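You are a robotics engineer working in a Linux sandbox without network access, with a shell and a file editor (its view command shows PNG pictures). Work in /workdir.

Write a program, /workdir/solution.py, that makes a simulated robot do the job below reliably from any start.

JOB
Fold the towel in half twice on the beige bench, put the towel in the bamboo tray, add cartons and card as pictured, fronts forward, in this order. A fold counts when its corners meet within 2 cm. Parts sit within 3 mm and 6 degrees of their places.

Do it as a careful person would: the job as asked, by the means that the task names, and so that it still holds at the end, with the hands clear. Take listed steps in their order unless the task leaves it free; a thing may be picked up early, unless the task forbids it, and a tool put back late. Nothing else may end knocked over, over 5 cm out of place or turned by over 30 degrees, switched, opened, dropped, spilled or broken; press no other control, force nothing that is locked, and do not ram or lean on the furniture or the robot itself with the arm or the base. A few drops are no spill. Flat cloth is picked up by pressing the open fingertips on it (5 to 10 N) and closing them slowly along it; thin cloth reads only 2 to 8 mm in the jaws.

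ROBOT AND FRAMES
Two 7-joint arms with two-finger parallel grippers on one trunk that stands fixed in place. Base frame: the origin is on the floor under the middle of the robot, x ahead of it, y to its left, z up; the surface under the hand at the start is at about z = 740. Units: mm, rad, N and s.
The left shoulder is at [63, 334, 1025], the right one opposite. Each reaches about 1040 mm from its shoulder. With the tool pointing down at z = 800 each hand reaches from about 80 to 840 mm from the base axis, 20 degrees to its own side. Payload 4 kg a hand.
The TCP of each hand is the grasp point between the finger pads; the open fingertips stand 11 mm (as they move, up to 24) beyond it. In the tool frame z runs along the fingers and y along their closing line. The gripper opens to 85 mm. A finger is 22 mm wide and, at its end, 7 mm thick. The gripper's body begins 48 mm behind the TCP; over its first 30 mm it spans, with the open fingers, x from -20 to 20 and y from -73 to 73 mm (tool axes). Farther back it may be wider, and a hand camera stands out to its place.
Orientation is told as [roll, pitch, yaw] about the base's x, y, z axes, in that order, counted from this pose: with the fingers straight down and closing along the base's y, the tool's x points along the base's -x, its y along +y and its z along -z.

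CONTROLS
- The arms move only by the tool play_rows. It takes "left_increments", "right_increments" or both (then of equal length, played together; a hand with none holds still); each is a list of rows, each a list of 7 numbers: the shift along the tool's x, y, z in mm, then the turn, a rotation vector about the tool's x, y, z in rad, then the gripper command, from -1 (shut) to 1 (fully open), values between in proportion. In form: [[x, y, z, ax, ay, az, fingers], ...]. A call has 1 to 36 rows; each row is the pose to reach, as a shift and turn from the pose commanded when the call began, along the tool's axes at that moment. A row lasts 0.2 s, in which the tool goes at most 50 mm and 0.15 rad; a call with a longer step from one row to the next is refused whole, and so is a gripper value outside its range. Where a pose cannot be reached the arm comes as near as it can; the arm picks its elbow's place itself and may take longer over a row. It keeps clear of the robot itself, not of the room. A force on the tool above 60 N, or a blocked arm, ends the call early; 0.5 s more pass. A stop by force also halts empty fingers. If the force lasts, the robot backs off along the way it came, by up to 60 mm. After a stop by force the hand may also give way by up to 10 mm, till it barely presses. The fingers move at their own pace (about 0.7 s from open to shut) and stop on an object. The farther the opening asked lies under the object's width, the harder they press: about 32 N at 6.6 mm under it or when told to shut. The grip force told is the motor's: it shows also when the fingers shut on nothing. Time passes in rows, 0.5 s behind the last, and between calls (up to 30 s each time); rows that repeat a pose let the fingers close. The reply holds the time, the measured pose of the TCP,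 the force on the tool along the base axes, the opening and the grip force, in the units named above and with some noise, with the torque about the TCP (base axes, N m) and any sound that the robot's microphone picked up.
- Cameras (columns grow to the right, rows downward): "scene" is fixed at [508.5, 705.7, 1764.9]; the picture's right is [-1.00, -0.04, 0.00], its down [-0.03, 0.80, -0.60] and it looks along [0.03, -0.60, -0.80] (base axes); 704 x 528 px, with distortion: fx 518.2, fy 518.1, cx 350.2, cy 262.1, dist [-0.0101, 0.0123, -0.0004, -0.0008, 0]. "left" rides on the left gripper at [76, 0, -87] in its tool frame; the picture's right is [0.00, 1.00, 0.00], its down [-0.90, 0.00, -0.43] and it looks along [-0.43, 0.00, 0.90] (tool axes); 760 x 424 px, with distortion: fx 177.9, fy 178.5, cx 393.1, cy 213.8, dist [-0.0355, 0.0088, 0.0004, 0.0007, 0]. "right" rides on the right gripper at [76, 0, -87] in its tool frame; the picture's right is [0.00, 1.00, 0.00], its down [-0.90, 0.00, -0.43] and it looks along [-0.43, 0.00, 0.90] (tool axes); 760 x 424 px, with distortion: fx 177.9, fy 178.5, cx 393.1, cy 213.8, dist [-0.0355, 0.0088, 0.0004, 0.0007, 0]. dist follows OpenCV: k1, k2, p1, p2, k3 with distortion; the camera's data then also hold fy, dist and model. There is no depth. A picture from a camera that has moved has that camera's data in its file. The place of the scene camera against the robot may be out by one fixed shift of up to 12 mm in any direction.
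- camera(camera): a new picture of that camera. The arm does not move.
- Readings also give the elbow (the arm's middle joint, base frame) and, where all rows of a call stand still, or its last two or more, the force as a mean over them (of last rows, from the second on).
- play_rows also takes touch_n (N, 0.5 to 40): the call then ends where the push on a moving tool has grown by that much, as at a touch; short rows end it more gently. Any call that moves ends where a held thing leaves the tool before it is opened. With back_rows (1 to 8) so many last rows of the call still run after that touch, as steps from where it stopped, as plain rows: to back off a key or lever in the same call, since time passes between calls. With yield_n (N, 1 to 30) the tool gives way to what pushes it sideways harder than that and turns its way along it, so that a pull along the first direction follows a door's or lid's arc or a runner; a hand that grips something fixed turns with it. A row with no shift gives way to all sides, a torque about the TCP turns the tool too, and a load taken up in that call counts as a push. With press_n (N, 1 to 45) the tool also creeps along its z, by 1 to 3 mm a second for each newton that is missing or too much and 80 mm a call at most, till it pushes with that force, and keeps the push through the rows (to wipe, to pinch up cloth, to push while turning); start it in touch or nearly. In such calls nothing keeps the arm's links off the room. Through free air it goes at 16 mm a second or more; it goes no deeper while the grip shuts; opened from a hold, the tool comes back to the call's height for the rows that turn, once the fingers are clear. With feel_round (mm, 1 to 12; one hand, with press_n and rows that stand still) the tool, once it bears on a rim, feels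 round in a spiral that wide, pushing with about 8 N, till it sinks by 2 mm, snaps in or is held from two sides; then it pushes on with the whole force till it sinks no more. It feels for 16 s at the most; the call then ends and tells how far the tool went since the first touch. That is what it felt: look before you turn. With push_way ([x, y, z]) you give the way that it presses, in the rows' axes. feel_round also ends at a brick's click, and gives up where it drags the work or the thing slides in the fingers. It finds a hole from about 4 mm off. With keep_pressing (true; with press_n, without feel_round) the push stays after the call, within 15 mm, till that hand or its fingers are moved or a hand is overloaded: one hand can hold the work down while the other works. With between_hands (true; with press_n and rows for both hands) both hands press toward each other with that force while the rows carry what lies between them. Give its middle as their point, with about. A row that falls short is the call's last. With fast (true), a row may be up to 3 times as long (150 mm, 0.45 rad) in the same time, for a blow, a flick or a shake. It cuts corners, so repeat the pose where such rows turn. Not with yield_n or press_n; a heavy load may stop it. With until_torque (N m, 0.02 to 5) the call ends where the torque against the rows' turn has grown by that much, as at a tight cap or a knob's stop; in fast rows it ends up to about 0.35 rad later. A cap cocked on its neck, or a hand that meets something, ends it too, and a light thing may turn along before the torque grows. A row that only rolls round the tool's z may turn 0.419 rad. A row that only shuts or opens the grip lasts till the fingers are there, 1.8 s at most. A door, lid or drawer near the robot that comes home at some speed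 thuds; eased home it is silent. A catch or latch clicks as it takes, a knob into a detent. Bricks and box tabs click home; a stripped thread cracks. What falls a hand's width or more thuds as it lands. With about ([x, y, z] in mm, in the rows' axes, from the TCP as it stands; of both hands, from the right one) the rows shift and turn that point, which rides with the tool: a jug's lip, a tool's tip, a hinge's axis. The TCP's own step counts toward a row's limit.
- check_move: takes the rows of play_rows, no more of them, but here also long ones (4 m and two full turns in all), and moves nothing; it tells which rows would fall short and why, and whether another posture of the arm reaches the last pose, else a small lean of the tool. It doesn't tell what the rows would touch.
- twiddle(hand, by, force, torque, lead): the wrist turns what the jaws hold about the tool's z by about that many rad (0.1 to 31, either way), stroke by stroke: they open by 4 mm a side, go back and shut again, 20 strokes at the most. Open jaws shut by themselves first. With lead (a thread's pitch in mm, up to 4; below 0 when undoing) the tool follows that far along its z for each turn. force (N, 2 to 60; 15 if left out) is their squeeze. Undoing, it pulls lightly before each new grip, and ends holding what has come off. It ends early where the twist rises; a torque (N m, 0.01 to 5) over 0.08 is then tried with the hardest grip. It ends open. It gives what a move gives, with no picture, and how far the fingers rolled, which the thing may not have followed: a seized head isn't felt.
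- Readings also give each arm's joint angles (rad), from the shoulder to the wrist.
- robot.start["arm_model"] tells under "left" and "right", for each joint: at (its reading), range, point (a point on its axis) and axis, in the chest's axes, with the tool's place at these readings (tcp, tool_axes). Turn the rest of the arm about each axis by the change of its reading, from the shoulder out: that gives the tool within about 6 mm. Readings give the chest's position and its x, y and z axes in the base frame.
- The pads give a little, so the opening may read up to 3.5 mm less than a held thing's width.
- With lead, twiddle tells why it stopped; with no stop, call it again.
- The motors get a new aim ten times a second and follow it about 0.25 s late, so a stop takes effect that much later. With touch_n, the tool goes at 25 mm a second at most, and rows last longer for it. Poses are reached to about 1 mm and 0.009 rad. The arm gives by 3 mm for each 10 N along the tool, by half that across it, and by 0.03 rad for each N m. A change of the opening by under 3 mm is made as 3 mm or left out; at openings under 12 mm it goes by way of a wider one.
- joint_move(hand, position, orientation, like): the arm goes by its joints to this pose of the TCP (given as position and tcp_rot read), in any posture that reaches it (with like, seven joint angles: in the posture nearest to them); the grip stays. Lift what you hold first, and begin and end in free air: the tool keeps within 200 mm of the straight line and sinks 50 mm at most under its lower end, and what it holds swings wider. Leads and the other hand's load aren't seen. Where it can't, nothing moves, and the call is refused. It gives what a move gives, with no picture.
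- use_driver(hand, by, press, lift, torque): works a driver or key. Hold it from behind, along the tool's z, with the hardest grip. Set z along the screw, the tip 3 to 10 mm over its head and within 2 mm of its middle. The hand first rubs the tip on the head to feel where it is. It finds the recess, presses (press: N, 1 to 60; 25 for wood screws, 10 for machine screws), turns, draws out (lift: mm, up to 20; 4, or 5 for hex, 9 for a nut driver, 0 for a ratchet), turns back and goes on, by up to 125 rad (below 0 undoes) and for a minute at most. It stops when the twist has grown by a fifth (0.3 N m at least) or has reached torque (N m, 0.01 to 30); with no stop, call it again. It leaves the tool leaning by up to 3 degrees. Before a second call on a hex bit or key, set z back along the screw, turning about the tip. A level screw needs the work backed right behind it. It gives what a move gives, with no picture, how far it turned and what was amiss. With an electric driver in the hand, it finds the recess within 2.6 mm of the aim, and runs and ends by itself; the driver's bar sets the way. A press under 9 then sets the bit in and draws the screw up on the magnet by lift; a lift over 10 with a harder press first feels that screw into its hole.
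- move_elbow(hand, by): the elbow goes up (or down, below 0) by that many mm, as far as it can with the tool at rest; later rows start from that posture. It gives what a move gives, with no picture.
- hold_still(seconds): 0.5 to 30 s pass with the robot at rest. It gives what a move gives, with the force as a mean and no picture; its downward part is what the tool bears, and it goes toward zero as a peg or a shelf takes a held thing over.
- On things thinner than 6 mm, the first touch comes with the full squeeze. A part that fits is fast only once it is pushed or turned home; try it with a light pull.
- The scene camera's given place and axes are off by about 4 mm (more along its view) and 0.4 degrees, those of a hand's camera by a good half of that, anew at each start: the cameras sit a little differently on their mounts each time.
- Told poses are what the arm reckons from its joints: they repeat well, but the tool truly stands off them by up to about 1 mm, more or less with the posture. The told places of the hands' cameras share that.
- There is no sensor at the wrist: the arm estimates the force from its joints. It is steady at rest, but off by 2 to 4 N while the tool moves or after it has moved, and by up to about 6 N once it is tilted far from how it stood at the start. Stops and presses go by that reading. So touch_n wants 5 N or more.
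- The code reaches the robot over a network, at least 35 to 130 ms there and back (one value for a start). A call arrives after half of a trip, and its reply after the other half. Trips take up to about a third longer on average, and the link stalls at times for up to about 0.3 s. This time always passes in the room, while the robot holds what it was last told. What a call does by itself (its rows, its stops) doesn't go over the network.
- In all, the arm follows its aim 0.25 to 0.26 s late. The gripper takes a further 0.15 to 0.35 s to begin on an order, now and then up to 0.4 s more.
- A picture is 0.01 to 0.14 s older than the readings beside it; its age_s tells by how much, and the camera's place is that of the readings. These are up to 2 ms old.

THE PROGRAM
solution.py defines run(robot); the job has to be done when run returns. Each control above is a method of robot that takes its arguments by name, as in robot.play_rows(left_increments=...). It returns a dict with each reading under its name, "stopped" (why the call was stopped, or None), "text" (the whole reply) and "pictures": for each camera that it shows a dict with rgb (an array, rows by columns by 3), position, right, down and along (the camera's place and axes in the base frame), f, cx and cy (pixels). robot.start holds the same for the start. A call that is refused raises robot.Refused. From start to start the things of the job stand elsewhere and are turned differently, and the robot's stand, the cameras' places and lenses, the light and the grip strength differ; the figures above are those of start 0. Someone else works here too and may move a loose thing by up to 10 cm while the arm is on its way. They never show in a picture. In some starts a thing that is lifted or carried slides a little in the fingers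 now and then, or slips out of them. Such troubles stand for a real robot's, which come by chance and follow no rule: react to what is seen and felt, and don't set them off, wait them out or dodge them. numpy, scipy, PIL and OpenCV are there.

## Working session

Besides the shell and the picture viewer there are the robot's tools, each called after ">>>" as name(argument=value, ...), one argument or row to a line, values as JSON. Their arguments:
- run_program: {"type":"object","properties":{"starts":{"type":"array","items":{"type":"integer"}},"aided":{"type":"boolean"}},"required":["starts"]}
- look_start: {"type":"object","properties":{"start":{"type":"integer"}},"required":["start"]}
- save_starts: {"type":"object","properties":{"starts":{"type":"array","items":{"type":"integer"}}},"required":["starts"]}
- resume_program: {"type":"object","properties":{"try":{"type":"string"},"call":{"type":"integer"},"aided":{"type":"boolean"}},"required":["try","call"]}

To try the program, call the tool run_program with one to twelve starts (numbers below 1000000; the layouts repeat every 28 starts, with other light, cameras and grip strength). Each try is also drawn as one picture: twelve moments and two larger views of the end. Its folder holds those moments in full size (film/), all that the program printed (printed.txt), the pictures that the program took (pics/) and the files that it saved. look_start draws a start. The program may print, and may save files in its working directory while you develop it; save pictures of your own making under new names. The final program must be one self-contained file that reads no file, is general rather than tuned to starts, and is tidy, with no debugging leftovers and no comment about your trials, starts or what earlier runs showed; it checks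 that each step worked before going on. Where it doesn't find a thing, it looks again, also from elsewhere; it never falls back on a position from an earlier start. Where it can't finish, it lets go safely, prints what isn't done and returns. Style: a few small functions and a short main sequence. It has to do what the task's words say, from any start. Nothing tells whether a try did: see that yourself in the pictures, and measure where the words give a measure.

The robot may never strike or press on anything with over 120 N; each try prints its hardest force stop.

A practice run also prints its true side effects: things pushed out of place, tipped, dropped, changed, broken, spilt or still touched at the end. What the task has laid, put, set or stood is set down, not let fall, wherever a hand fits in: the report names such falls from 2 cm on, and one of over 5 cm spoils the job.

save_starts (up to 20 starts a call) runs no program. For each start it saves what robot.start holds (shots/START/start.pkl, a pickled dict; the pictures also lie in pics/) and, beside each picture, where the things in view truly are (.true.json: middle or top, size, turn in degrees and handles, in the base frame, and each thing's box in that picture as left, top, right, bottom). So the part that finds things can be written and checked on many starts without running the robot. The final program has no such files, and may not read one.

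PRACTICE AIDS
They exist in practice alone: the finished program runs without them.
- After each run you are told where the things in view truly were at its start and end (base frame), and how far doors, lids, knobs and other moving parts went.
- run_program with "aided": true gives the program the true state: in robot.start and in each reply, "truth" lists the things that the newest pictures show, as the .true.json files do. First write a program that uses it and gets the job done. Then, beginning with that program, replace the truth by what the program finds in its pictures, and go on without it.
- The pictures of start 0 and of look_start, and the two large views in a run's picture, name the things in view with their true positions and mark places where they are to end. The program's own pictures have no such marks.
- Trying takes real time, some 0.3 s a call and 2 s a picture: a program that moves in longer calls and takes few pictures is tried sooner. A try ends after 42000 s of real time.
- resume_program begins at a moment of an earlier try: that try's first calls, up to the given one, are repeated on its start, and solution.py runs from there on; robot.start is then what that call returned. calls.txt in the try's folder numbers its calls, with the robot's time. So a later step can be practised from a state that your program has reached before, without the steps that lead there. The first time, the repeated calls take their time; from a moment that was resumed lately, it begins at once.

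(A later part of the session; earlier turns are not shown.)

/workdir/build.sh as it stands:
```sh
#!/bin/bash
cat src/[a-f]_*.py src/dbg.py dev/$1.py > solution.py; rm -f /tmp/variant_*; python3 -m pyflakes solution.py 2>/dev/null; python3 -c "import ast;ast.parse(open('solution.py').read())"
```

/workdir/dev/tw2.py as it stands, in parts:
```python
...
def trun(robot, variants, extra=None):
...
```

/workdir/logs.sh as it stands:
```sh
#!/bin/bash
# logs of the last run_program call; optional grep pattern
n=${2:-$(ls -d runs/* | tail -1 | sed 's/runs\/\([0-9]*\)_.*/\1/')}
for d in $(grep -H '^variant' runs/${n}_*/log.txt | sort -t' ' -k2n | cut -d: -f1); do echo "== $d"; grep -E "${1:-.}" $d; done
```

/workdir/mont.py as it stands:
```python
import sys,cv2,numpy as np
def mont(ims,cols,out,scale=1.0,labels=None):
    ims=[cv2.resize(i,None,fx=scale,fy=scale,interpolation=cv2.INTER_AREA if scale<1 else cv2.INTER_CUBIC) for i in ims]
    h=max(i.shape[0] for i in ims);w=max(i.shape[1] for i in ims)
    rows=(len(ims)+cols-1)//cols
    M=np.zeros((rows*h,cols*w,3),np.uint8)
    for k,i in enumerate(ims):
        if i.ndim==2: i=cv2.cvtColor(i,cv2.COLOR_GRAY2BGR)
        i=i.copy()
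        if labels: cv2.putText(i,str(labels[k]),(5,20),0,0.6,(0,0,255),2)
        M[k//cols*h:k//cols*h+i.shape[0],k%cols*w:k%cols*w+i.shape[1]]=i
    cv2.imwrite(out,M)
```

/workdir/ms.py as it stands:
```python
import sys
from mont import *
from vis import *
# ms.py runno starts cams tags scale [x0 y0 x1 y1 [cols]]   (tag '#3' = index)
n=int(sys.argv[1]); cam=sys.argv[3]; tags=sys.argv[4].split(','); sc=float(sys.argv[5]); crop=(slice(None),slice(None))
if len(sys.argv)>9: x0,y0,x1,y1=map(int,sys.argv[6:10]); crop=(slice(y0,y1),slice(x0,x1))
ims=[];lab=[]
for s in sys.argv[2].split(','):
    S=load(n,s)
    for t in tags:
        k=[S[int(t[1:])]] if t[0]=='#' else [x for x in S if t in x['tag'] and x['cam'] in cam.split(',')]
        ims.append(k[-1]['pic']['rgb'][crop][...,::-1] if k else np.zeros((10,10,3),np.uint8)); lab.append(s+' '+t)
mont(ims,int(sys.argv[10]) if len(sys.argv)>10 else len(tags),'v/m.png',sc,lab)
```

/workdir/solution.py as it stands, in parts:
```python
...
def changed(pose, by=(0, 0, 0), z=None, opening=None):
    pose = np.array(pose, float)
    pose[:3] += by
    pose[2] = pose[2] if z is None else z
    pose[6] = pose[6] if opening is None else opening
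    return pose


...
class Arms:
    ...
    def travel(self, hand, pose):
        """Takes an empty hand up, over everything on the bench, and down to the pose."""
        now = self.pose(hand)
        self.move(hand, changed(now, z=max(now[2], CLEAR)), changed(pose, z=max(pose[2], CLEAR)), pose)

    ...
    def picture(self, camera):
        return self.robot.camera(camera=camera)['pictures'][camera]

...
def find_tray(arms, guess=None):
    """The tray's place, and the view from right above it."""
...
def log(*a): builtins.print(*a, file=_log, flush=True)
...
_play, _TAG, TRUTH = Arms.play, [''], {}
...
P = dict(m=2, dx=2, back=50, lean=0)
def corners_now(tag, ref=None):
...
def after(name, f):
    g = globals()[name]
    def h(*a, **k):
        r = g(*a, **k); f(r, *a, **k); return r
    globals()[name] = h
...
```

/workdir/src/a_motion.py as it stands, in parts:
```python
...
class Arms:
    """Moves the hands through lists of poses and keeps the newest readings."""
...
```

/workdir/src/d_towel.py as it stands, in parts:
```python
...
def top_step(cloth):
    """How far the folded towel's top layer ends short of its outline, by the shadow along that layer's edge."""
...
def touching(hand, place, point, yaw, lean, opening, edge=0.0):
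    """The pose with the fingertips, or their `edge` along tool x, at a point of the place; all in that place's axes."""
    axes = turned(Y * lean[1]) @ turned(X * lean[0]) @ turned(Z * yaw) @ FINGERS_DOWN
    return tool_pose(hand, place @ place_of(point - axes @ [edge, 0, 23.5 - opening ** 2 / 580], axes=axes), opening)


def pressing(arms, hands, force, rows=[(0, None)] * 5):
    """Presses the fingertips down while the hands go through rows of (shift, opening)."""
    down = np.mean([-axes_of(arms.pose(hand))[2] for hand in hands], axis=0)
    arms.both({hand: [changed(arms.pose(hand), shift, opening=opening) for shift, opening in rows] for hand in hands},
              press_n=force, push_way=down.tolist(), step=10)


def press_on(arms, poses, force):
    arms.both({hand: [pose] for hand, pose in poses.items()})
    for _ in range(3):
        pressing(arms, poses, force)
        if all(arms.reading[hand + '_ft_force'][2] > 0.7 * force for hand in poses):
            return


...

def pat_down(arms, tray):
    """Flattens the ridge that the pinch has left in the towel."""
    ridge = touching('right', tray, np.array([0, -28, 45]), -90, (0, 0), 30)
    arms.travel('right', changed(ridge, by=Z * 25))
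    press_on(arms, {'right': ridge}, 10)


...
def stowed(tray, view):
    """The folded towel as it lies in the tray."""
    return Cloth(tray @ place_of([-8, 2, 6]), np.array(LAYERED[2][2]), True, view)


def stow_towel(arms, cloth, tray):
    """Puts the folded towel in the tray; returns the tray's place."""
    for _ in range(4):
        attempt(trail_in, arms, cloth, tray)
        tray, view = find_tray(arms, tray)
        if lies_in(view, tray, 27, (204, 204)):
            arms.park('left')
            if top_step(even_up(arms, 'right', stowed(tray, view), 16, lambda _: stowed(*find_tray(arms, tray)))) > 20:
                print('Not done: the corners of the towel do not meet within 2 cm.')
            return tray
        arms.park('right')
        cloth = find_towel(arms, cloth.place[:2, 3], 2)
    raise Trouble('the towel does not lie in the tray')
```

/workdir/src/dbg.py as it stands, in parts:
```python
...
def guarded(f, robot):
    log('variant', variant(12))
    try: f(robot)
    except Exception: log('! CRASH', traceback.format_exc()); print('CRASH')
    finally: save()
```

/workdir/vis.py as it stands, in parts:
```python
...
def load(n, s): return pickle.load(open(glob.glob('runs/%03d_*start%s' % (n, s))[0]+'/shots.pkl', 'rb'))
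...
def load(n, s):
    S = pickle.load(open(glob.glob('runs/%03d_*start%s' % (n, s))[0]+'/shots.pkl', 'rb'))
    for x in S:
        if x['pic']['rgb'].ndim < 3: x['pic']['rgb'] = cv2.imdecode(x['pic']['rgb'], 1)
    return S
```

View /workdir/runs/060_start770/film.png

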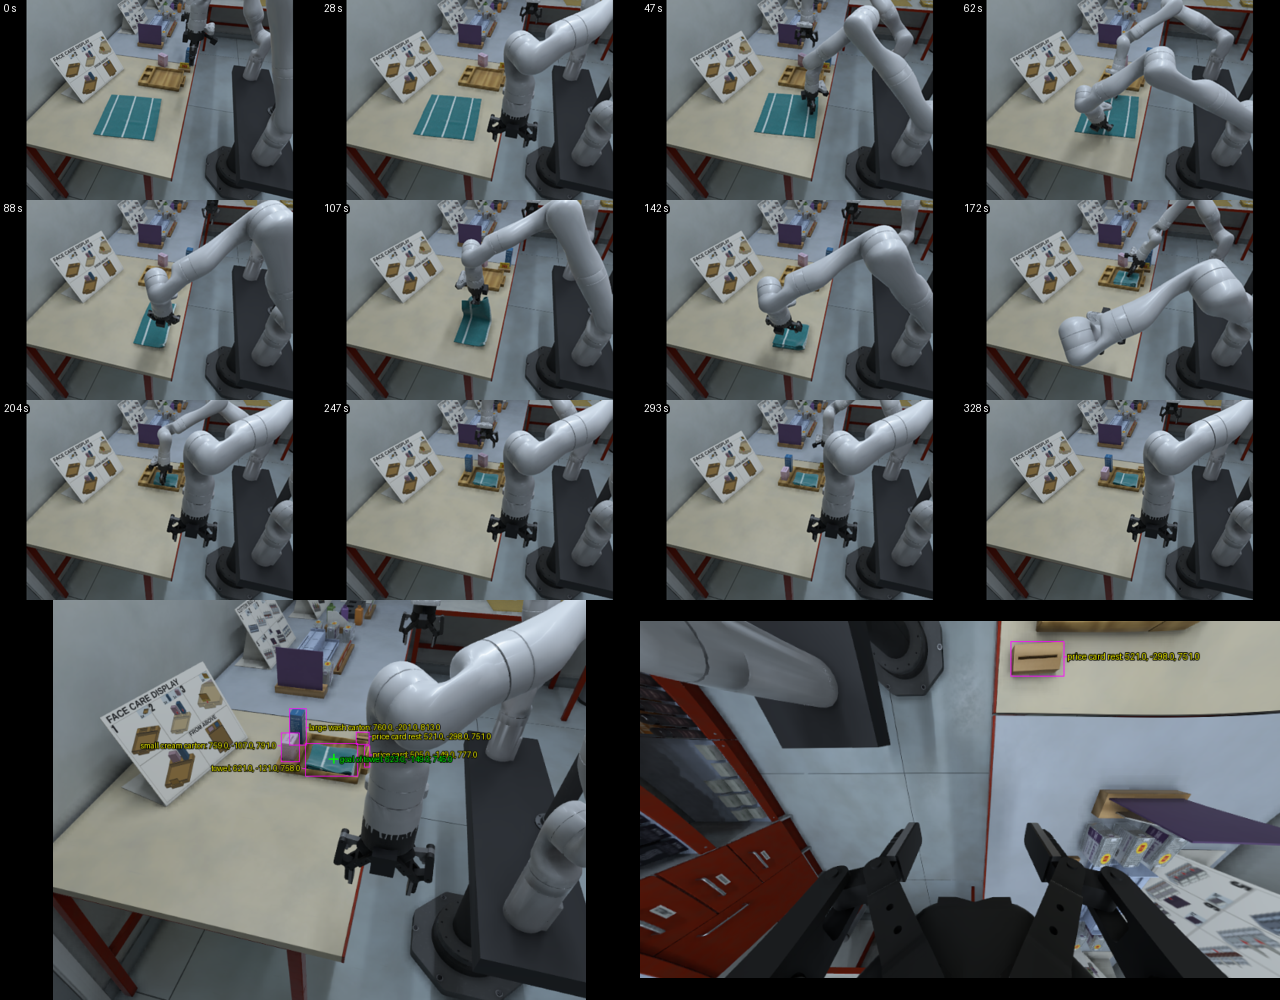

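```bash
cd /workdir; python3 ms.py 60 770 right '#14,#15' 3 250 90 540 330 2; cp v/m.png v/m1.png; grep -n "pic \|GAP st" runs/060_start771/log.txt | sed -n 10,22p; for r in 055 056 057 058 059 060; do for d in runs/${r}_*; do n=$(grep -c "^GAP st [0-9]" $d/log.txt 2>/dev/null); [ "$n" -gt 1 ] && echo $d $n; done; done; cat dev/tw2.py dev/k5.py
```

```text
57:  pic 9 left view:find_towel
60:GAP step 13
61:GAP step 13
62:GAP step 13
66:  pic 10 right view:trail_in
77:  pic 11 right view:trail_in
89:  pic 12 right view:lookout
97:GAP st 20 rel [[0, 0, 8], [7, -19, 26], [4, -2, 19], [9, -1, 12]] top 781.0
98:GAP step 17
109:  pic 13 right view:lookout
112:GAP st 11 rel [[0, 0, 8], [7, -8, 27], [2, 0, 20], [9, 1, 13]] top 778.0
113:GAP step 5
114:GAP step 5
runs/060_start770 2
runs/060_start771 2
def peek(a, tag):
    a.picture('left', 'peek'); O = np.array(TRUTH['towel']['own_corners'], float); p = a.pose('left')
    log('PEEK', tag, 'tcp', np.round(p[:3] - [*O[0, :2], 740]).astype(int).tolist(), (O[1:3] - [*O[0, :2], 740]).astype(int).tolist(), a.width('left'))
def fold_again(arms, cloth, _):
    def on_strip(along, height, lean, opening=0):
        return touching('left', corner, np.array([P['off'], along, height]), 180, (lean, 0), opening)
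    def arc(turns):
        return [on_strip(first + (end - first) * (1 - np.cos(turn)) / 2, 8 + (P['h'] - 8) * turn / np.pi + P['R'] * np.sin(turn),
                         P['lean'] + (P['last'] - P['lean']) * min(1, turn / 2.2)) for turn in turns * np.pi / 30]
    start, end = P['a'] - P['W'] / 2 - cloth.size[1], P['end']; first = start + P['W'] / 2 - 3
    corner = place_of(far_left_corner(cloth.view, cloth.place @ place_of(at(cloth.size / 2, 0)))[:3, 3], yaw_of(cloth.place))
    arms.travel('left', on_strip(start, 110, P['lean'], P['W']))
    if not pinch(arms, {'left': on_strip(start, 15, P['lean'], P['W'])}, P['F'], 2, corner[:3, 1]):
        return False
    if P['peek']: peek(arms, 'lift')
    arms.move('left', *arc(np.arange(3, 16)), step=15)
    corner = far_left_corner(arms.view('left'), corner)
    if P['peek']: peek(arms, 'mid')
    arms.move('left', *arc(np.arange(16, 31)), step=15)
    if P['peek']: peek(arms, 'down')
    arms.move('left', *[on_strip(end + along, height, P['last'], 30) for along, height in P['out']], step=15)
    return True
def trun(robot, variants, extra=None):
    V = variant(12); log('variant', V); a = Arms(robot)
    P.update(x0=1, m=2, tw=-22, a=29, W=40, F=18, lean=8, last=-25, end=-42, off=-83, h=28, R=124, peek=0, out=((8, 36), (8, 36), (55, 53), (55, 148)))
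    P.update(variants[V % len(variants)]); log('# par', V % len(variants))
    try:
        a.clear()
        tray = find_tray(a)[0]
        cloth = fold_towel(a, tray)
        if extra: extra(a, cloth, tray, V)
        else: stow_towel(a, cloth, tray)
    except Trouble as t: print('NOT DONE', t); log('! NOT DONE', t)
    except Exception: log('! CRASH', traceback.format_exc())
    finally: save()
_even = even_up
def even_up(arms, hand, cloth, *f):
    if hand == 'left' and P.get('nobench'): return cloth
    return _even(arms, hand, cloth, *f)
standard()
def run(robot): trun(robot, [dict(end=-55, nobench=1), dict(end=-59, nobench=1)])
```

View /workdir/v/m1.png

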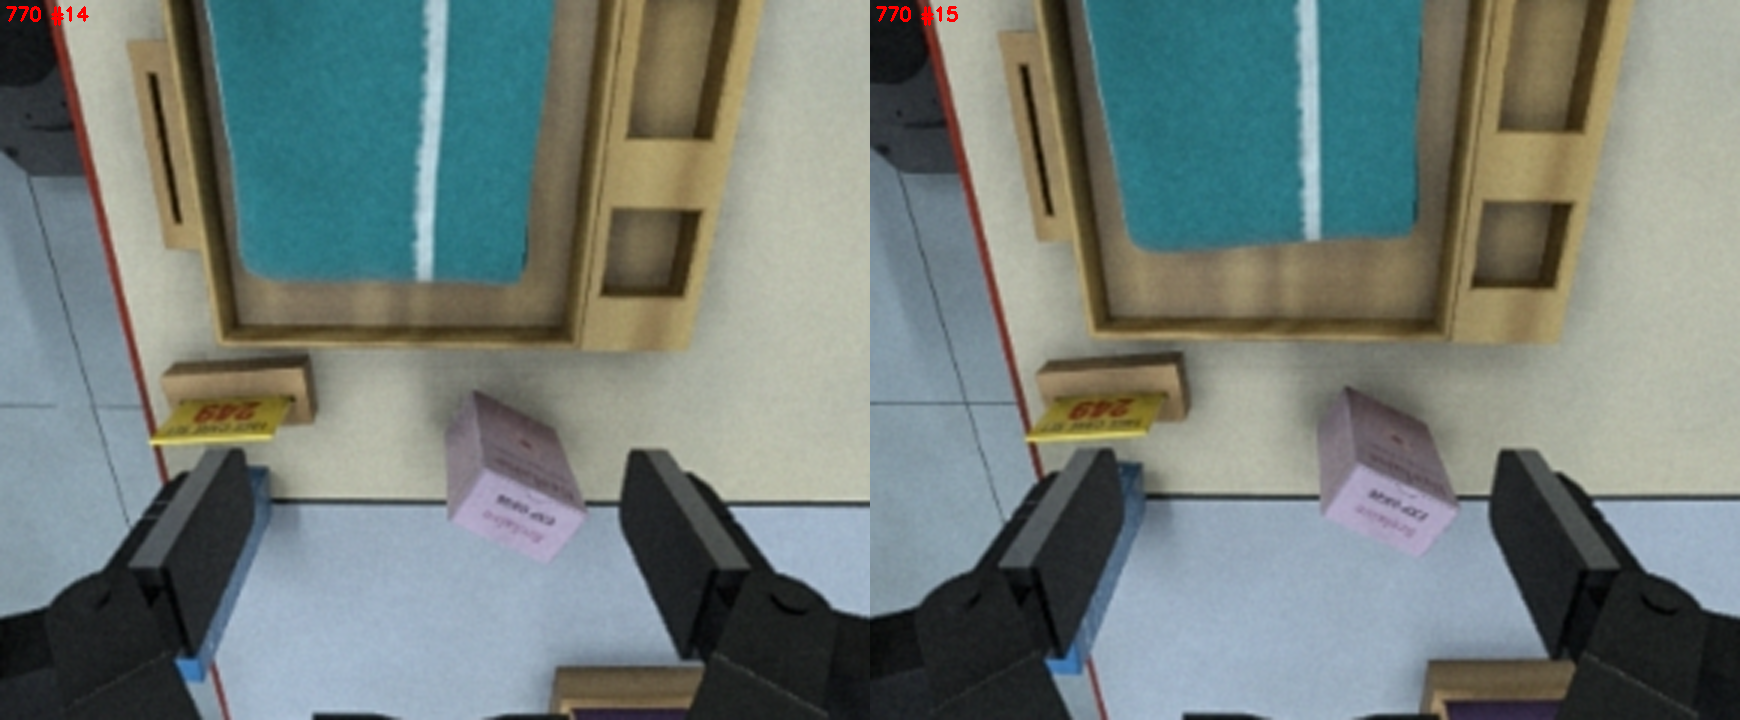

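```bash
cd /workdir; python3 - <<'E'
from mont import *
from vis import *
ims=[];lab=[]
for s,k in (('770',14),('770',15),('770',16),('771',12),('771',13),('771',14)):
    S=load(60,s); ims.append(S[k]['pic']['rgb'][0:200,260:520][...,::-1]); lab.append('%s #%d %s'%(s,k,S[k]['tag']))
mont(ims,3,'v/m1.png',2.3,lab)
E
grep -h "^GAP fold2\|^GAP tray" runs/05[1-9]_*/log.txt runs/060_*/log.txt 2>/dev/null | wc -l; cat k.sh
```

```text
69
#!/bin/bash
./logs.sh 'GAP|PEEK|WORM|^!|pinch = False' $1 | sed -E "s/top-bottom //; s/ at \[[^]]*\]//; s/, /,/g; s/rel \[\[0,0,[0-9]*\],//; s/\]\] top [0-9.]*/]/; s/ top [0-9.]*//; s/GAP ?//; s/\.0\b//g; s/(right|left) \[/[/g; s/PEEK (lift|mid) tcp \[[^]]*\]/\1/; s/PEEK //; s/== runs\/[0-9]*_start([0-9]*).*/@\1/" | cut -c1-140 | tr '\n' ' ' | tr '@' '\n'; echo
```

View /workdir/v/m1.png

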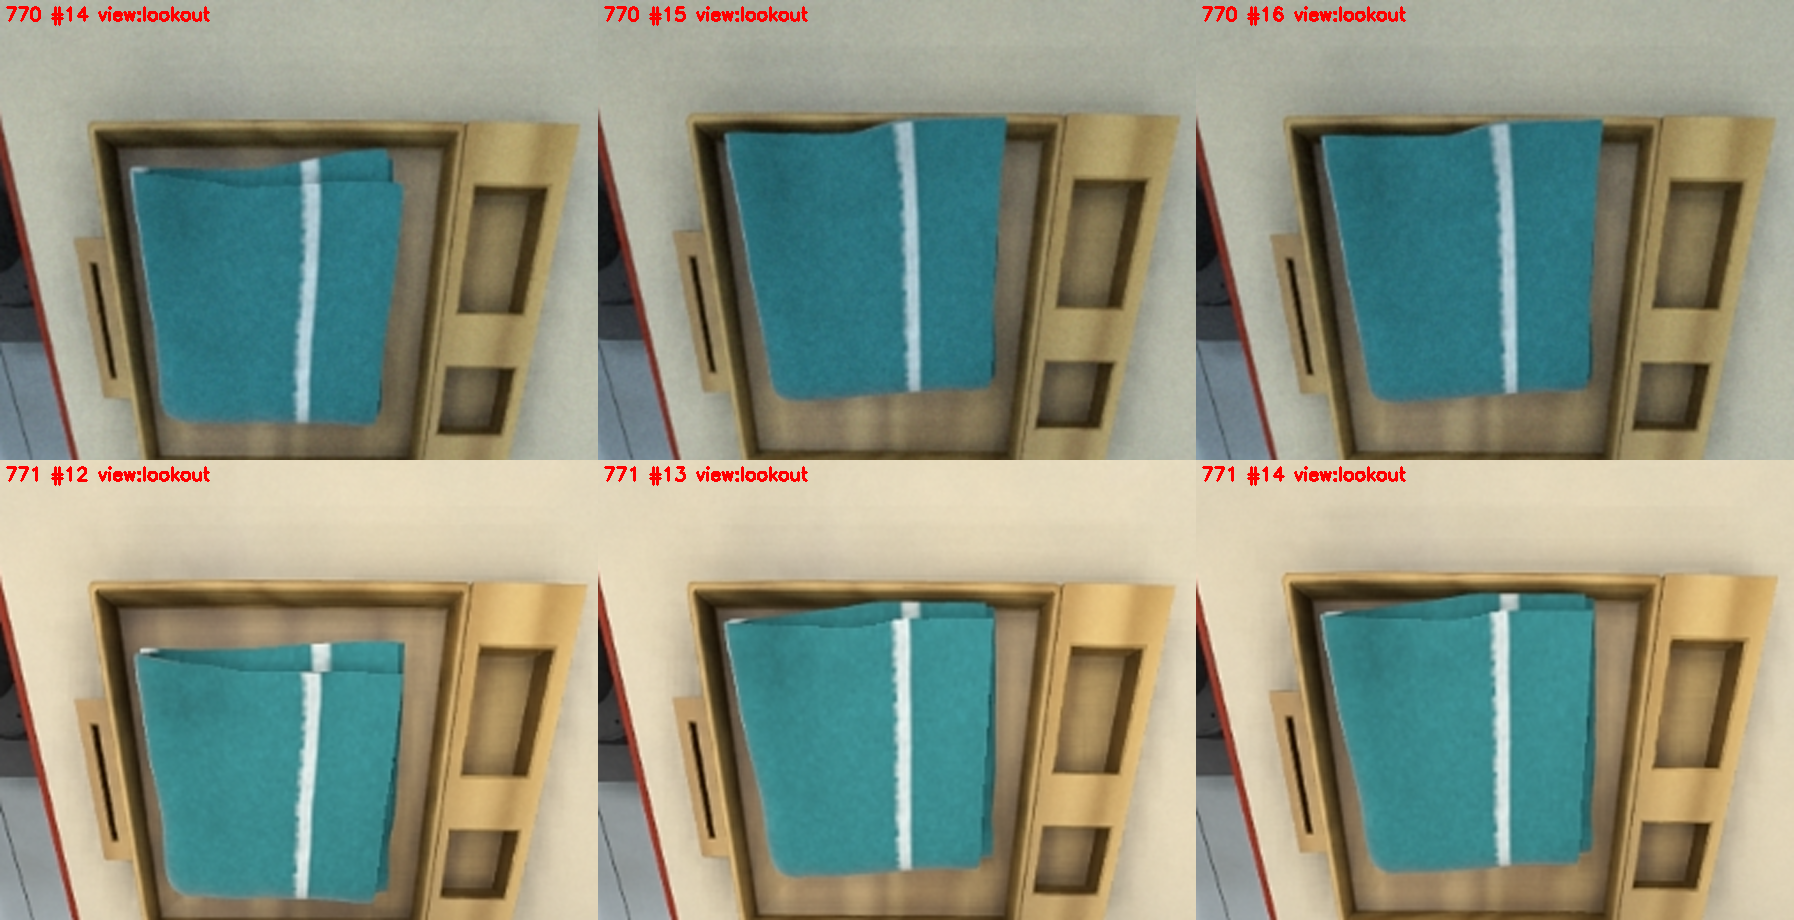

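```bash
cd /workdir; cp src/d_towel.py dev/d_towel_v10.py; python3 - <<'E'
p='src/d_towel.py'; s=open(p).read()
s=s.replace('''def pat_down(arms, tray):
    """Flattens the ridge that the pinch has left in the towel."""
    ridge = touching('right', tray, np.array([0, -28, 45]), -90, (0, 0), 30)
    arms.travel('right', changed(ridge, by=Z * 25))
    press_on(arms, {'right': ridge}, 10)
''','''def pat_down(arms, tray, aside=0.0):
    """Flattens the ridge that the pinch has left in the towel, and slides the towel to the middle if it lies that far aside."""
    ridge = touching('right', tray, np.array([0, aside - 28, 45]), -90, (0, 0), 30)
    arms.travel('right', changed(ridge, by=Z * 25))
    press_on(arms, {'right': ridge}, 10)
    if aside:
        pressing(arms, ['right'], 10, [(-part * tray[:3, 1], None) for part in np.linspace(0, aside, 6)])
''')
s=s.replace('''    """Puts the folded towel in the tray; returns the tray's place."""
    for _ in range(4):''','''    """Puts the folded towel in the tray; returns the tray's place."""
    def back_from_wall(_):
        pat_down(arms, tray, 18)
        return stowed(*find_tray(arms, tray))

    for _ in range(4):''')
s=s.replace("16, lambda _: stowed(*find_tray(arms, tray)))) > 20:","16, back_from_wall)) > 20:")
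open(p,'w').write(s)
E
cat > dev/k6.py <<'E'
_even = even_up
def even_up(arms, hand, cloth, *f):
    if hand == 'left' and P.get('nobench'): return cloth
    return _even(arms, hand, cloth, *f)
def mid(tag):
    T, R = TRUTH.get('towel'), TRUTH.get('bamboo tray')
    log('GAP', tag, (np.array(T['centre'][:2]) - R['centre'][:2] + [21, 0]).astype(int).tolist(), 'tray', R['centre'][1], R['yaw'])
after('stowed', lambda r, *a: mid('mid'))
after('tug_top', lambda r, a, h, c: (a.picture(h, 'tugged'), corners_now('tug'), mid('tugmid')))
def run(robot): trun(robot, [dict(end=-51, nobench=1), dict(end=-55, nobench=1)])
E
cat dev/tw2.py dev/k6.py > dev/cur.py; ./build.sh cur; grep -n "standard()" solution.py
```

```text
1226:def standard():
1292:standard()
```

>>> run_program(
  starts=[830,831,832,833,834,835],
  aided=true,
)

```text
start 830: the program ran to its end; ended at 136 s after 66 calls; force stops 0; side effects: none; picture: runs/061_start830/film.png
truly, at the start (base frame, mm): towel middle [516.0, 166.0, 743.0], its own corners [[350.0, 314.0, 745.0], [367.0, 0.0, 743.0], [684.0, 20.0, 743.0], [665.0, 332.0, 743.0]], 100% lying open; beige bench top [715.0, 70.0, 740.0], turned -90.0 degrees; bamboo tray top [473.0, -152.0, 745.0], turned -90.0 degrees; price card middle [388.0, -304.0, 776.0], turned -175.0 degrees; small cream carton middle [583.0, -331.0, 785.0], turned 16.0 degrees; large wash carton middle [489.0, -341.0, 807.0], turned 11.0 degrees; price card rest middle [388.0, -304.0, 751.0], turned -175.0 degrees; bamboo tray middle [494.0, -152.0, 755.0], turned -90.0 degrees
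truly, at the end (base frame, mm): towel middle [475.0, -146.0, 757.0], its own corners [[545.0, -56.0, 748.0], [548.0, -92.0, 766.0], [549.0, -78.0, 759.0], [550.0, -56.0, 753.0]], 27% lying open; beige bench top [715.0, 70.0, 740.0], turned -90.0 degrees; bamboo tray top [473.0, -152.0, 745.0], turned -90.0 degrees; price card middle [388.0, -304.0, 776.0], turned -175.0 degrees; small cream carton middle [583.0, -331.0, 785.0], turned 16.0 degrees; large wash carton middle [489.0, -341.0, 807.0], turned 11.0 degrees; bamboo tray middle [494.0, -152.0, 755.0], turned -90.0 degrees; price card rest middle [388.0, -304.0, 751.0], turned -175.0 degrees; leaflet middle [869.0, -140.0, 873.0], turned -104.0 degrees

start 831: the program ran to its end; ended at 137 s after 65 calls; force stops 0; side effects: none; picture: runs/061_start831/film.png
truly, at the start (base frame, mm): towel middle [540.0, 141.0, 743.0], its own corners [[372.0, 287.0, 745.0], [393.0, -26.0, 743.0], [710.0, -3.0, 743.0], [687.0, 309.0, 743.0]], 100% lying open; beige bench top [715.0, -30.0, 740.0], turned -90.0 degrees; bamboo tray top [473.0, -252.0, 745.0], turned -90.0 degrees; price card middle [424.0, -411.0, 776.0], turned 173.0 degrees; small cream carton middle [551.0, -434.0, 785.0], turned -160.0 degrees; large wash carton middle [384.0, -480.0, 807.0], turned 98.0 degrees; price card rest middle [424.0, -411.0, 751.0], turned 173.0 degrees; bamboo tray middle [494.0, -252.0, 755.0], turned -90.0 degrees; header card middle [715.0, -689.0, 841.0], turned 0.0 degrees
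truly, at the end (base frame, mm): towel middle [472.0, -247.0, 757.0], its own corners [[538.0, -168.0, 748.0], [544.0, -174.0, 767.0], [541.0, -162.0, 759.0], [543.0, -164.0, 753.0]], 26% lying open; beige bench top [715.0, -30.0, 740.0], turned -90.0 degrees; bamboo tray top [473.0, -252.0, 745.0], turned -90.0 degrees; price card middle [424.0, -411.0, 776.0], turned 173.0 degrees; small cream carton middle [551.0, -434.0, 785.0], turned -160.0 degrees; large wash carton middle [384.0, -480.0, 807.0], turned 98.0 degrees; bamboo tray middle [494.0, -252.0, 755.0], turned -90.0 degrees; price card rest middle [424.0, -411.0, 751.0], turned 173.0 degrees; leaflet middle [892.0, -164.0, 873.0], turned -90.0 degrees

start 832: the program ran to its end; ended at 139 s after 65 calls; force stops 0; side effects: none; picture: runs/061_start832/film.png
truly, at the start (base frame, mm): towel middle [562.0, 146.0, 743.0], its own corners [[411.0, 309.0, 745.0], [398.0, -5.0, 743.0], [716.0, -16.0, 743.0], [727.0, 297.0, 743.0]], 100% lying open; beige bench top [765.0, 20.0, 740.0], turned -90.0 degrees; bamboo tray top [523.0, -202.0, 745.0], turned -90.0 degrees; price card middle [511.0, -384.0, 776.0], turned 176.0 degrees; small cream carton middle [737.0, -342.0, 785.0], turned -87.0 degrees; large wash carton middle [633.0, -369.0, 807.0], turned 56.0 degrees; price card rest middle [511.0, -384.0, 751.0], turned 176.0 degrees; bamboo tray middle [544.0, -202.0, 755.0], turned -90.0 degrees; header card middle [765.0, -639.0, 841.0], turned 0.0 degrees
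truly, at the end (base frame, mm): towel middle [525.0, -201.0, 757.0], its own corners [[597.0, -130.0, 748.0], [602.0, -133.0, 767.0], [600.0, -121.0, 759.0], [604.0, -124.0, 752.0]], 26% lying open; beige bench top [765.0, 20.0, 740.0], turned -90.0 degrees; bamboo tray top [523.0, -202.0, 745.0], turned -90.0 degrees; price card middle [511.0, -384.0, 776.0], turned 176.0 degrees; small cream carton middle [737.0, -342.0, 785.0], turned -87.0 degrees; large wash carton middle [633.0, -369.0, 807.0], turned 56.0 degrees; bamboo tray middle [544.0, -202.0, 755.0], turned -90.0 degrees; price card rest middle [511.0, -384.0, 751.0], turned 176.0 degrees

start 833: the program ran to its end; ended at 148 s after 64 calls; force stops 0; side effects: none; picture: runs/061_start833/film.png
truly, at the start (base frame, mm): towel middle [448.0, 75.0, 743.0], its own corners [[290.0, 231.0, 745.0], [291.0, -83.0, 743.0], [609.0, -80.0, 743.0], [606.0, 233.0, 743.0]], 100% lying open; beige bench top [665.0, -30.0, 740.0], turned -90.0 degrees; bamboo tray top [423.0, -252.0, 745.0], turned -90.0 degrees; price card middle [313.0, -409.0, 776.0], turned -176.0 degrees; small cream carton middle [763.0, -422.0, 785.0], turned 20.0 degrees; large wash carton middle [449.0, -455.0, 807.0], turned 78.0 degrees; header card middle [665.0, -689.0, 841.0], turned 0.0 degrees; bamboo tray middle [444.0, -252.0, 755.0], turned -90.0 degrees; price card rest middle [313.0, -409.0, 751.0], turned -176.0 degrees; card rest middle [665.0, -710.0, 755.0], turned 0.0 degrees; new bud box middle [580.0, -835.0, 778.0], turned -86.0 degrees; new bud box middle [668.0, -835.0, 778.0], turned 93.0 degrees
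truly, at the end (base frame, mm): towel middle [425.0, -250.0, 757.0], its own corners [[495.0, -171.0, 748.0], [504.0, -183.0, 767.0], [492.0, -168.0, 760.0], [498.0, -169.0, 753.0]], 26% lying open; beige bench top [665.0, -30.0, 740.0], turned -90.0 degrees; bamboo tray top [423.0, -252.0, 745.0], turned -90.0 degrees; price card middle [313.0, -409.0, 776.0], turned -176.0 degrees; small cream carton middle [763.0, -422.0, 785.0], turned 20.0 degrees; large wash carton middle [449.0, -455.0, 807.0], turned 78.0 degrees; bamboo tray middle [444.0, -252.0, 755.0], turned -90.0 degrees; price card rest middle [313.0, -409.0, 751.0], turned -176.0 degrees

start 834: the program ran to its end; ended at 158 s after 75 calls; force stops 0; side effects: none; picture: runs/061_start834/film.png
truly, at the start (base frame, mm): towel middle [567.0, 288.0, 743.0], its own corners [[367.0, 386.0, 745.0], [468.0, 89.0, 743.0], [768.0, 192.0, 743.0], [666.0, 488.0, 743.0]], 100% lying open; beige bench top [715.0, 120.0, 740.0], turned -90.0 degrees; bamboo tray top [473.0, -102.0, 745.0], turned -90.0 degrees; price card middle [448.0, -254.0, 776.0], turned 164.0 degrees; small cream carton middle [695.0, -156.0, 785.0], turned 4.0 degrees; large wash carton middle [575.0, -275.0, 807.0], turned 112.0 degrees; price card rest middle [448.0, -255.0, 751.0], turned 164.0 degrees; bamboo tray middle [494.0, -102.0, 755.0], turned -90.0 degrees; header card middle [715.0, -539.0, 841.0], turned 0.0 degrees
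truly, at the end (base frame, mm): towel middle [474.0, -102.0, 757.0], its own corners [[544.0, -14.0, 748.0], [545.0, -41.0, 767.0], [543.0, -30.0, 760.0], [548.0, -9.0, 753.0]], 27% lying open; beige bench top [715.0, 120.0, 740.0], turned -90.0 degrees; bamboo tray top [473.0, -102.0, 745.0], turned -90.0 degrees; price card middle [448.0, -254.0, 776.0], turned 164.0 degrees; small cream carton middle [695.0, -156.0, 785.0], turned 4.0 degrees; large wash carton middle [575.0, -275.0, 807.0], turned 112.0 degrees; bamboo tray middle [494.0, -102.0, 755.0], turned -90.0 degrees; price card rest middle [448.0, -255.0, 751.0], turned 164.0 degrees

start 835: the program ran to its end; ended at 129 s after 64 calls; force stops 0; side effects: none; picture: runs/061_start835/film.png
truly, at the start (base frame, mm): towel middle [612.0, 263.0, 743.0], its own corners [[449.0, 414.0, 745.0], [460.0, 100.0, 743.0], [777.0, 113.0, 743.0], [765.0, 426.0, 743.0]], 100% lying open; beige bench top [765.0, 120.0, 740.0], turned -90.0 degrees; bamboo tray top [523.0, -102.0, 745.0], turned -90.0 degrees; price card middle [431.0, -293.0, 776.0], turned 169.0 degrees; small cream carton middle [548.0, -267.0, 785.0], turned -158.0 degrees; large wash carton middle [704.0, -270.0, 807.0], turned 51.0 degrees; price card rest middle [431.0, -293.0, 751.0], turned 169.0 degrees; bamboo tray middle [544.0, -102.0, 755.0], turned -90.0 degrees
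truly, at the end (base frame, mm): towel middle [520.0, -94.0, 758.0], its own corners [[592.0, -14.0, 748.0], [598.0, -39.0, 766.0], [597.0, -24.0, 759.0], [599.0, -13.0, 753.0]], 24% lying open; beige bench top [765.0, 120.0, 740.0], turned -90.0 degrees; bamboo tray top [523.0, -102.0, 745.0], turned -90.0 degrees; price card middle [431.0, -293.0, 776.0], turned 169.0 degrees; small cream carton middle [548.0, -267.0, 785.0], turned -158.0 degrees; large wash carton middle [704.0, -270.0, 807.0], turned 51.0 degrees; bamboo tray middle [544.0, -102.0, 755.0], turned -90.0 degrees; price card rest middle [431.0, -293.0, 751.0], turned 169.0 degrees; leaflet middle [942.0, -98.0, 873.0], turned -87.0 degrees
```

```bash
cd /workdir; ./k.sh 061 | sed -E 's/(step [0-9]+ )\1+/\1/g'
```

```text
832 1 [4,9,7] [5,8,5] fold2 13 [7,0,22],[-1,10,14],[5,9,8] tray 12 [5,-3,27],[3,9,19],[7,6,12] st 12 [5,-3,27],[3,9,19],[7,6,12] mid [2,1] tray -202 -90 ! CRASH Traceback (most recent call last): 
835 1 [5,6,7] [6,7,5] fold2 21 [5,-14,21],[1,-2,14],[7,7,8] tray 26 [6,-25,26],[5,-10,19],[7,1,13] st 26 [6,-25,26],[5,-10,19],[7,1,13] mid [-3,8] tray -102 -90 ! CRASH Traceback (most recent call last): 
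831 1 [4,8,7] [6,8,4] fold2 13 [8,2,24],[0,12,14],[7,8,8] tray 12 [6,-6,27],[3,6,19],[5,4,13] st 12 [6,-6,27],[3,6,19],[5,4,13] mid [-1,5] tray -252 -90 ! CRASH Traceback (most recent call last): 
834 1 [4,9,7] [6,9,5] fold2 29 [1,-20,22],[-7,-8,15],[5,9,8] tray 32 [1,-27,27],[-1,-16,20],[4,5,13] st 32 [1,-27,27],[-1,-16,20],[4,5,13] mid [1,0] tray -102 -90 ! CRASH Traceback (most recent call last): 
833 1 [5,9,7] [4,8,5] fold2 23 [8,-8,23],[-7,10,15],[5,8,8] tray 19 [9,-12,27],[-3,3,20],[3,2,13] st 19 [9,-12,27],[-3,3,20],[3,2,13] mid [2,2] tray -252 -90 ! CRASH Traceback (most recent call last): 
830 1 [4,7,7] [7,8,4] fold2 27 [8,-20,21],[6,-7,14],[8,7,7] tray 36 [3,-36,26],[4,-22,19],[5,0,13] st 36 [3,-36,26],[4,-22,19],[5,0,13] mid [2,6] tray -152 -90 ! CRASH Traceback (most recent call last): 
```

```bash
cd /workdir; tail -14 runs/061_start830/log.txt | cut -c1-200; grep -c . runs/061_start830/calls.txt; for s in 830 833 834 835; do tail -1 runs/061_start$s/calls.txt; done
```

```text
  File "solution.py", line 813, in stow_towel
    if top_step(even_up(arms, 'right', stowed(tray, view), 16, back_from_wall)) > 20:
                ~~~~~~~^^^^^^^^^^^^^^^^^^^^^^^^^^^^^^^^^^^^^^^^^^^^^^^^^^^^^^^
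  File "solution.py", line 1296, in even_up
    return _even(arms, hand, cloth, *f)
  File "solution.py", line 1291, in even_up
    return _even(arms, hand, cloth, *f)
  File "solution.py", line 1291, in even_up
    return _even(arms, hand, cloth, *f)
  File "solution.py", line 1291, in even_up
    return _even(arms, hand, cloth, *f)
  [Previous line repeated 989 more times]
RecursionError: maximum recursion depth exceeded

66
66 136.0 s joint_move
64 148.2 s joint_move
75 158.0 s joint_move
64 128.7 s joint_move
```

```bash
cd /workdir; cat > dev/k7.py <<'E'
def mid(tag):
    T, R = TRUTH.get('towel'), TRUTH.get('bamboo tray')
    log('GAP', tag, (np.array(T['centre'][:2]) - R['centre'][:2] + [21, 0]).astype(int).tolist(), 'tray', R['centre'][1], R['yaw'])
after('stowed', lambda r, *a: mid('mid'))
after('tug_top', lambda r, a, h, c: (a.picture(h, 'tugged'), corners_now('tug'), mid('tugmid')))
def job(robot):
    arms = Arms(robot)
    tray, view = find_tray(arms)
    def back_from_wall(_):
        pat_down(arms, tray, 18)
        return stowed(*find_tray(arms, tray))
    top_step(even_up(arms, 'right', stowed(tray, view), 16, back_from_wall))
def run(robot): guarded(job, robot)
E
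./build.sh k7
```

```text
(no output)
```

>>> resume_program(
  try="061_start830",
  call=66,
  aided=true,
)

```text
start 830: the program ran to its end; ended at 232 s after 58 calls; force stops 0; side effects: none; picture: runs/062_start830/film.png
truly, at the start (base frame, mm): towel middle [516.0, 166.0, 743.0], its own corners [[350.0, 314.0, 745.0], [367.0, 0.0, 743.0], [684.0, 20.0, 743.0], [665.0, 332.0, 743.0]], 100% lying open; beige bench top [715.0, 70.0, 740.0], turned -90.0 degrees; bamboo tray top [473.0, -152.0, 745.0], turned -90.0 degrees; price card middle [388.0, -304.0, 776.0], turned -175.0 degrees; small cream carton middle [583.0, -331.0, 785.0], turned 16.0 degrees; large wash carton middle [489.0, -341.0, 807.0], turned 11.0 degrees; price card rest middle [388.0, -304.0, 751.0], turned -175.0 degrees; bamboo tray middle [494.0, -152.0, 755.0], turned -90.0 degrees
truly, at the end (base frame, mm): towel middle [475.0, -134.0, 757.0], its own corners [[536.0, -50.0, 748.0], [549.0, -70.0, 767.0], [546.0, -58.0, 760.0], [540.0, -49.0, 753.0]], 26% lying open; beige bench top [715.0, 70.0, 740.0], turned -90.0 degrees; bamboo tray top [469.0, -148.0, 745.0], turned -87.0 degrees; price card middle [388.0, -304.0, 776.0], turned -175.0 degrees; small cream carton middle [583.0, -331.0, 785.0], turned 16.0 degrees; large wash carton middle [489.0, -341.0, 807.0], turned 11.0 degrees; bamboo tray middle [490.0, -147.0, 755.0], turned -87.0 degrees; price card rest middle [388.0, -304.0, 751.0], turned -175.0 degrees; leaflet middle [869.0, -140.0, 873.0], turned -104.0 degrees
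```

>>> resume_program(
  try="061_start835",
  call=64,
  aided=true,
)

```text
start 835: the program ran to its end; ended at 164 s after 22 calls; force stops 0; side effects: none; picture: runs/063_start835/film.png
truly, at the start (base frame, mm): towel middle [612.0, 263.0, 743.0], its own corners [[449.0, 414.0, 745.0], [460.0, 100.0, 743.0], [777.0, 113.0, 743.0], [765.0, 426.0, 743.0]], 100% lying open; beige bench top [765.0, 120.0, 740.0], turned -90.0 degrees; bamboo tray top [523.0, -102.0, 745.0], turned -90.0 degrees; price card middle [431.0, -293.0, 776.0], turned 169.0 degrees; small cream carton middle [548.0, -267.0, 785.0], turned -158.0 degrees; large wash carton middle [704.0, -270.0, 807.0], turned 51.0 degrees; price card rest middle [431.0, -293.0, 751.0], turned 169.0 degrees; bamboo tray middle [544.0, -102.0, 755.0], turned -90.0 degrees
truly, at the end (base frame, mm): towel middle [523.0, -95.0, 757.0], its own corners [[594.0, -14.0, 748.0], [598.0, -32.0, 766.0], [598.0, -21.0, 759.0], [601.0, -13.0, 753.0]], 26% lying open; beige bench top [765.0, 120.0, 740.0], turned -90.0 degrees; bamboo tray top [523.0, -98.0, 745.0], turned -91.0 degrees; price card middle [431.0, -293.0, 776.0], turned 169.0 degrees; small cream carton middle [548.0, -267.0, 785.0], turned -158.0 degrees; large wash carton middle [704.0, -270.0, 807.0], turned 51.0 degrees; bamboo tray middle [543.0, -99.0, 755.0], turned -91.0 degrees; price card rest middle [431.0, -293.0, 751.0], turned 169.0 degrees; leaflet middle [942.0, -98.0, 873.0], turned -87.0 degrees
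```

>>> resume_program(
  try="061_start834",
  call=75,
  aided=true,
)

```text
start 834: the program ran to its end; ended at 226 s after 41 calls; force stops 0; side effects: none; picture: runs/064_start834/film.png
truly, at the start (base frame, mm): towel middle [567.0, 288.0, 743.0], its own corners [[367.0, 386.0, 745.0], [468.0, 89.0, 743.0], [768.0, 192.0, 743.0], [666.0, 488.0, 743.0]], 100% lying open; beige bench top [715.0, 120.0, 740.0], turned -90.0 degrees; bamboo tray top [473.0, -102.0, 745.0], turned -90.0 degrees; price card middle [448.0, -254.0, 776.0], turned 164.0 degrees; small cream carton middle [695.0, -156.0, 785.0], turned 4.0 degrees; large wash carton middle [575.0, -275.0, 807.0], turned 112.0 degrees; price card rest middle [448.0, -255.0, 751.0], turned 164.0 degrees; bamboo tray middle [494.0, -102.0, 755.0], turned -90.0 degrees; header card middle [715.0, -539.0, 841.0], turned 0.0 degrees
truly, at the end (base frame, mm): towel middle [476.0, -85.0, 757.0], its own corners [[542.0, -2.0, 748.0], [542.0, -17.0, 776.0], [538.0, -9.0, 772.0], [544.0, 0.0, 753.0]], 27% lying open; beige bench top [715.0, 120.0, 740.0], turned -90.0 degrees; bamboo tray top [473.0, -98.0, 745.0], turned -90.0 degrees; price card middle [448.0, -254.0, 776.0], turned 164.0 degrees; small cream carton middle [695.0, -156.0, 785.0], turned 4.0 degrees; large wash carton middle [575.0, -275.0, 807.0], turned 112.0 degrees; bamboo tray middle [493.0, -98.0, 755.0], turned -90.0 degrees; price card rest middle [448.0, -255.0, 751.0], turned 164.0 degrees
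```

```bash
cd /workdir; for r in 062 063 064; do ./k.sh $r | sed -E 's/(step [0-9]+ )\1+/\1/g'; done
```

```text
830 mid [2,6] tray -152 -90 tug 25 [2,-25,26],[3,-13,20],[5,0,13] tugmid [2,16] tray -149 -90 mid [2,0] tray -149 -90 tug 18 [2,-18,26],[3,-8,20],[5,0,13] tugmid [1,20] tray -144 -91 mid [2,5] tray -144 -91 tug 15 [14,-6,33],[12,1,29],[5,1,12] tugmid [6,27] tray -147 -87 mid [6,13] tray -147 -87 

835 mid [-3,8] tray -102 -90 tug 16 [4,-15,26],[4,-4,19],[7,0,13] tugmid [2,20] tray -99 -91 mid [1,4] tray -99 -91 

834 mid [1,0] tray -102 -90 tug 9 [-4,-6,44],[-6,1,40],[2,1,15] tugmid [4,23] tray -102 -90 mid [3,8] tray -102 -90 tug 9 [-3,-3,53],[-6,2,48],[2,5,13] tugmid [4,27] tray -98 -90 mid [4,13] tray -98 -90 
```

```bash
cd /workdir; for r in 062_start830 063_start835 064_start834; do echo $r; grep "^GAP\|^!" runs/$r/log.txt | cut -c1-120; done; sed -n 1,40p runs/063_start835/log.txt | cut -c1-170
```

```text
062_start830
GAP mid [2, 6] tray -152.0 -90.0
GAP tug 25 rel [[0, 0, 8], [2, -25, 26], [3, -13, 20], [5, 0, 13]] top 775.0
GAP tugmid [2, 16] tray -149.0 -90.0
GAP mid [2, 0] tray -149.0 -90.0
GAP tug 18 rel [[0, 0, 8], [2, -18, 26], [3, -8, 20], [5, 0, 13]] top 775.0
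GAP tugmid [1, 20] tray -144.0 -91.0
GAP mid [2, 5] tray -144.0 -91.0
GAP tug 15 rel [[0, 0, 8], [14, -6, 33], [12, 1, 29], [5, 1, 12]] top 780.0
GAP tugmid [6, 27] tray -147.0 -87.0
GAP mid [6, 13] tray -147.0 -87.0
063_start835
GAP mid [-3, 8] tray -102.0 -90.0
GAP tug 16 rel [[0, 0, 8], [4, -15, 26], [4, -4, 19], [7, 0, 13]] top 777.0
GAP tugmid [2, 20] tray -99.0 -91.0
GAP mid [1, 4] tray -99.0 -91.0
064_start834
GAP mid [1, 0] tray -102.0 -90.0
GAP tug 9 rel [[0, 0, 8], [-4, -6, 44], [-6, 1, 40], [2, 1, 15]] top 784.0
GAP tugmid [4, 23] tray -102.0 -90.0
GAP mid [3, 8] tray -102.0 -90.0
GAP tug 9 rel [[0, 0, 8], [-3, -3, 53], [-6, 2, 48], [2, 5, 13]] top 793.0
GAP tugmid [4, 27] tray -98.0 -90.0
GAP mid [4, 13] tray -98.0 -90.0
variant 1
  [131] r [480,-331,1040,-90,0,0] e=[0.2,-0.7,-0.2,-0.1,0.2,-0.2] F=[-0.3,2.0,0.7] w=85.1 ff=0.0 q7=1.5 q3=-0.1 []  
  pic 0 right view:lookout
FIT camera_mount 0.80 5.7
FIT tray_in:find_tray 0.91 8.6
  [134] r [541,-161,968,-90,0,0] e=[-0.2,0.4,-0.6,-0.0,-0.0,-0.1] F=[-0.2,0.0,-0.3] w=85.1 ff=0.0 q7=1.2 q3=-0.1 []  
  pic 1 right view:lookout
FIT tray_in:find_tray 0.91 0.1
GAP mid [-3, 8] tray -102.0 -90.0
  [137] r [523,-56,868,-180,0,0] e=[-0.4,-0.4,0.5,0.1,-0.1,0.2] F=[-0.6,-0.2,1.0] w=24.4 ff=0.1 q7=-0.4 q3=0.2 []  
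  [138] r [523,-56,796,-180,0,0] e=[0.1,-0.3,-0.9,0.2,-0.1,0.2] F=[-0.9,-0.5,0.6] w=24.4 ff=0.2 q7=-0.4 q3=0.2 []  
  [140] r [523,-56,786,-180,0,0] e=[-0.1,0.6,-10.5,0.0,0.0,0.0] F=[-1.3,-0.4,2.8] w=24.4 ff=0.0 q7=-0.4 q3=0.2 ['press_n', 'push_way']  
  [142] r [523,-56,782,-180,0,0] e=[0.1,0.2,-4.1,-0.0,0.1,-0.1] F=[-1.6,-0.4,6.9] w=24.4 ff=0.0 q7=-0.4 q3=0.2 ['press_n', 'push_way']  
  [144] r [524,-48,782,-180,0,0] e=[0.8,-1.5,0.3,-0.3,-0.1,-0.5] F=[-0.2,-3.9,8.6] w=6.4 ff=15.7 q7=-0.4 q3=0.2 ['press_n', 'push_way']  
  [146] r [524,-33,784,-180,0,0] e=[0.2,-0.1,0.2,-0.1,-0.2,0.0] F=[-1.6,-4.9,11.1] w=3.2 ff=26.5 q7=-0.4 q3=0.2 []  
  [147] r [524,-32,786,-180,0,0] e=[0.0,0.2,1.8,0.1,0.0,0.1] F=[-0.6,-3.6,4.7] w=3.2 ff=26.8 q7=-0.4 q3=0.2 ['press_n', 'push_way']  
  [149] r [524,-25,785,-180,0,0] e=[-0.2,-0.3,-1.1,-0.1,0.4,0.3] F=[0.1,-4.2,3.6] w=31.5 ff=0.1 q7=-0.4 q3=0.2 ['press_n', 'push_way']  
  [150] r [523,-24,914,-180,0,0] e=[-1.4,1.5,-0.8,0.1,0.1,0.0] F=[-0.3,-0.1,-0.8] w=31.5 ff=0.0 q7=-0.5 q3=0.2 []  
  pic 2 right tugged
GAP tug 16 rel [[0, 0, 8], [4, -15, 26], [4, -4, 19], [7, 0, 13]] top 777.0
GAP tugmid [2, 20] tray -99.0 -91.0
  [154] r [522,-112,830,-90,0,0] e=[0.6,-0.5,-0.8,-0.0,-0.3,-0.1] F=[-0.9,-0.4,-0.1] w=31.5 ff=0.0 q7=1.0 q3=-0.1 []  
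  [155] r [521,-111,806,-90,0,0] e=[-0.4,0.2,0.4,0.4,-0.0,0.2] F=[-0.8,-0.5,1.3] w=31.5 ff=0.1 q7=1.0 q3=-0.1 []  
  [157] r [521,-111,793,-90,0,0] e=[0.6,0.3,-12.5,0.0,0.1,-0.1] F=[-0.4,-0.8,1.8] w=29.9 ff=0.0 q7=1.0 q3=-0.1 ['press_n', 'push_way']  
  [159] r [521,-111,783,-90,0,0] e=[-0.2,-0.6,-10.0,0.0,0.0,0.0] F=[0.0,-1.2,4.1] w=29.9 ff=0.4 q7=1.0 q3=-0.1 ['press_n', 'push_way']  
  [160] r [522,-111,780,-90,0,0] e=[0.8,0.3,-3.1,0.0,0.0,0.0] F=[-2.0,-1.6,9.0] w=29.9 ff=0.8 q7=1.0 q3=-0.1 ['press_n', 'push_way']  
  [162] r [522,-125,780,-90,1,0] e=[0.4,4.1,0.0,-0.1,0.4,-0.4] F=[-0.6,4.0,8.4] w=29.9 ff=0.7 q7=1.0 q3=-0.1 ['press_n', 'push_way']  
  [164] r [541,-164,964,-90,-1,0] e=[-0.5,-2.7,-5.1,0.1,-0.5,0.1] F=[-0.3,0.2,0.1] w=85.1 ff=0.0 q7=1.1 q3=-0.2 []  
  pic 3 right view:lookout
FIT tray_in:find_tray 0.93 3.3
GAP mid [1, 4] tray -99.0 -91.0
```

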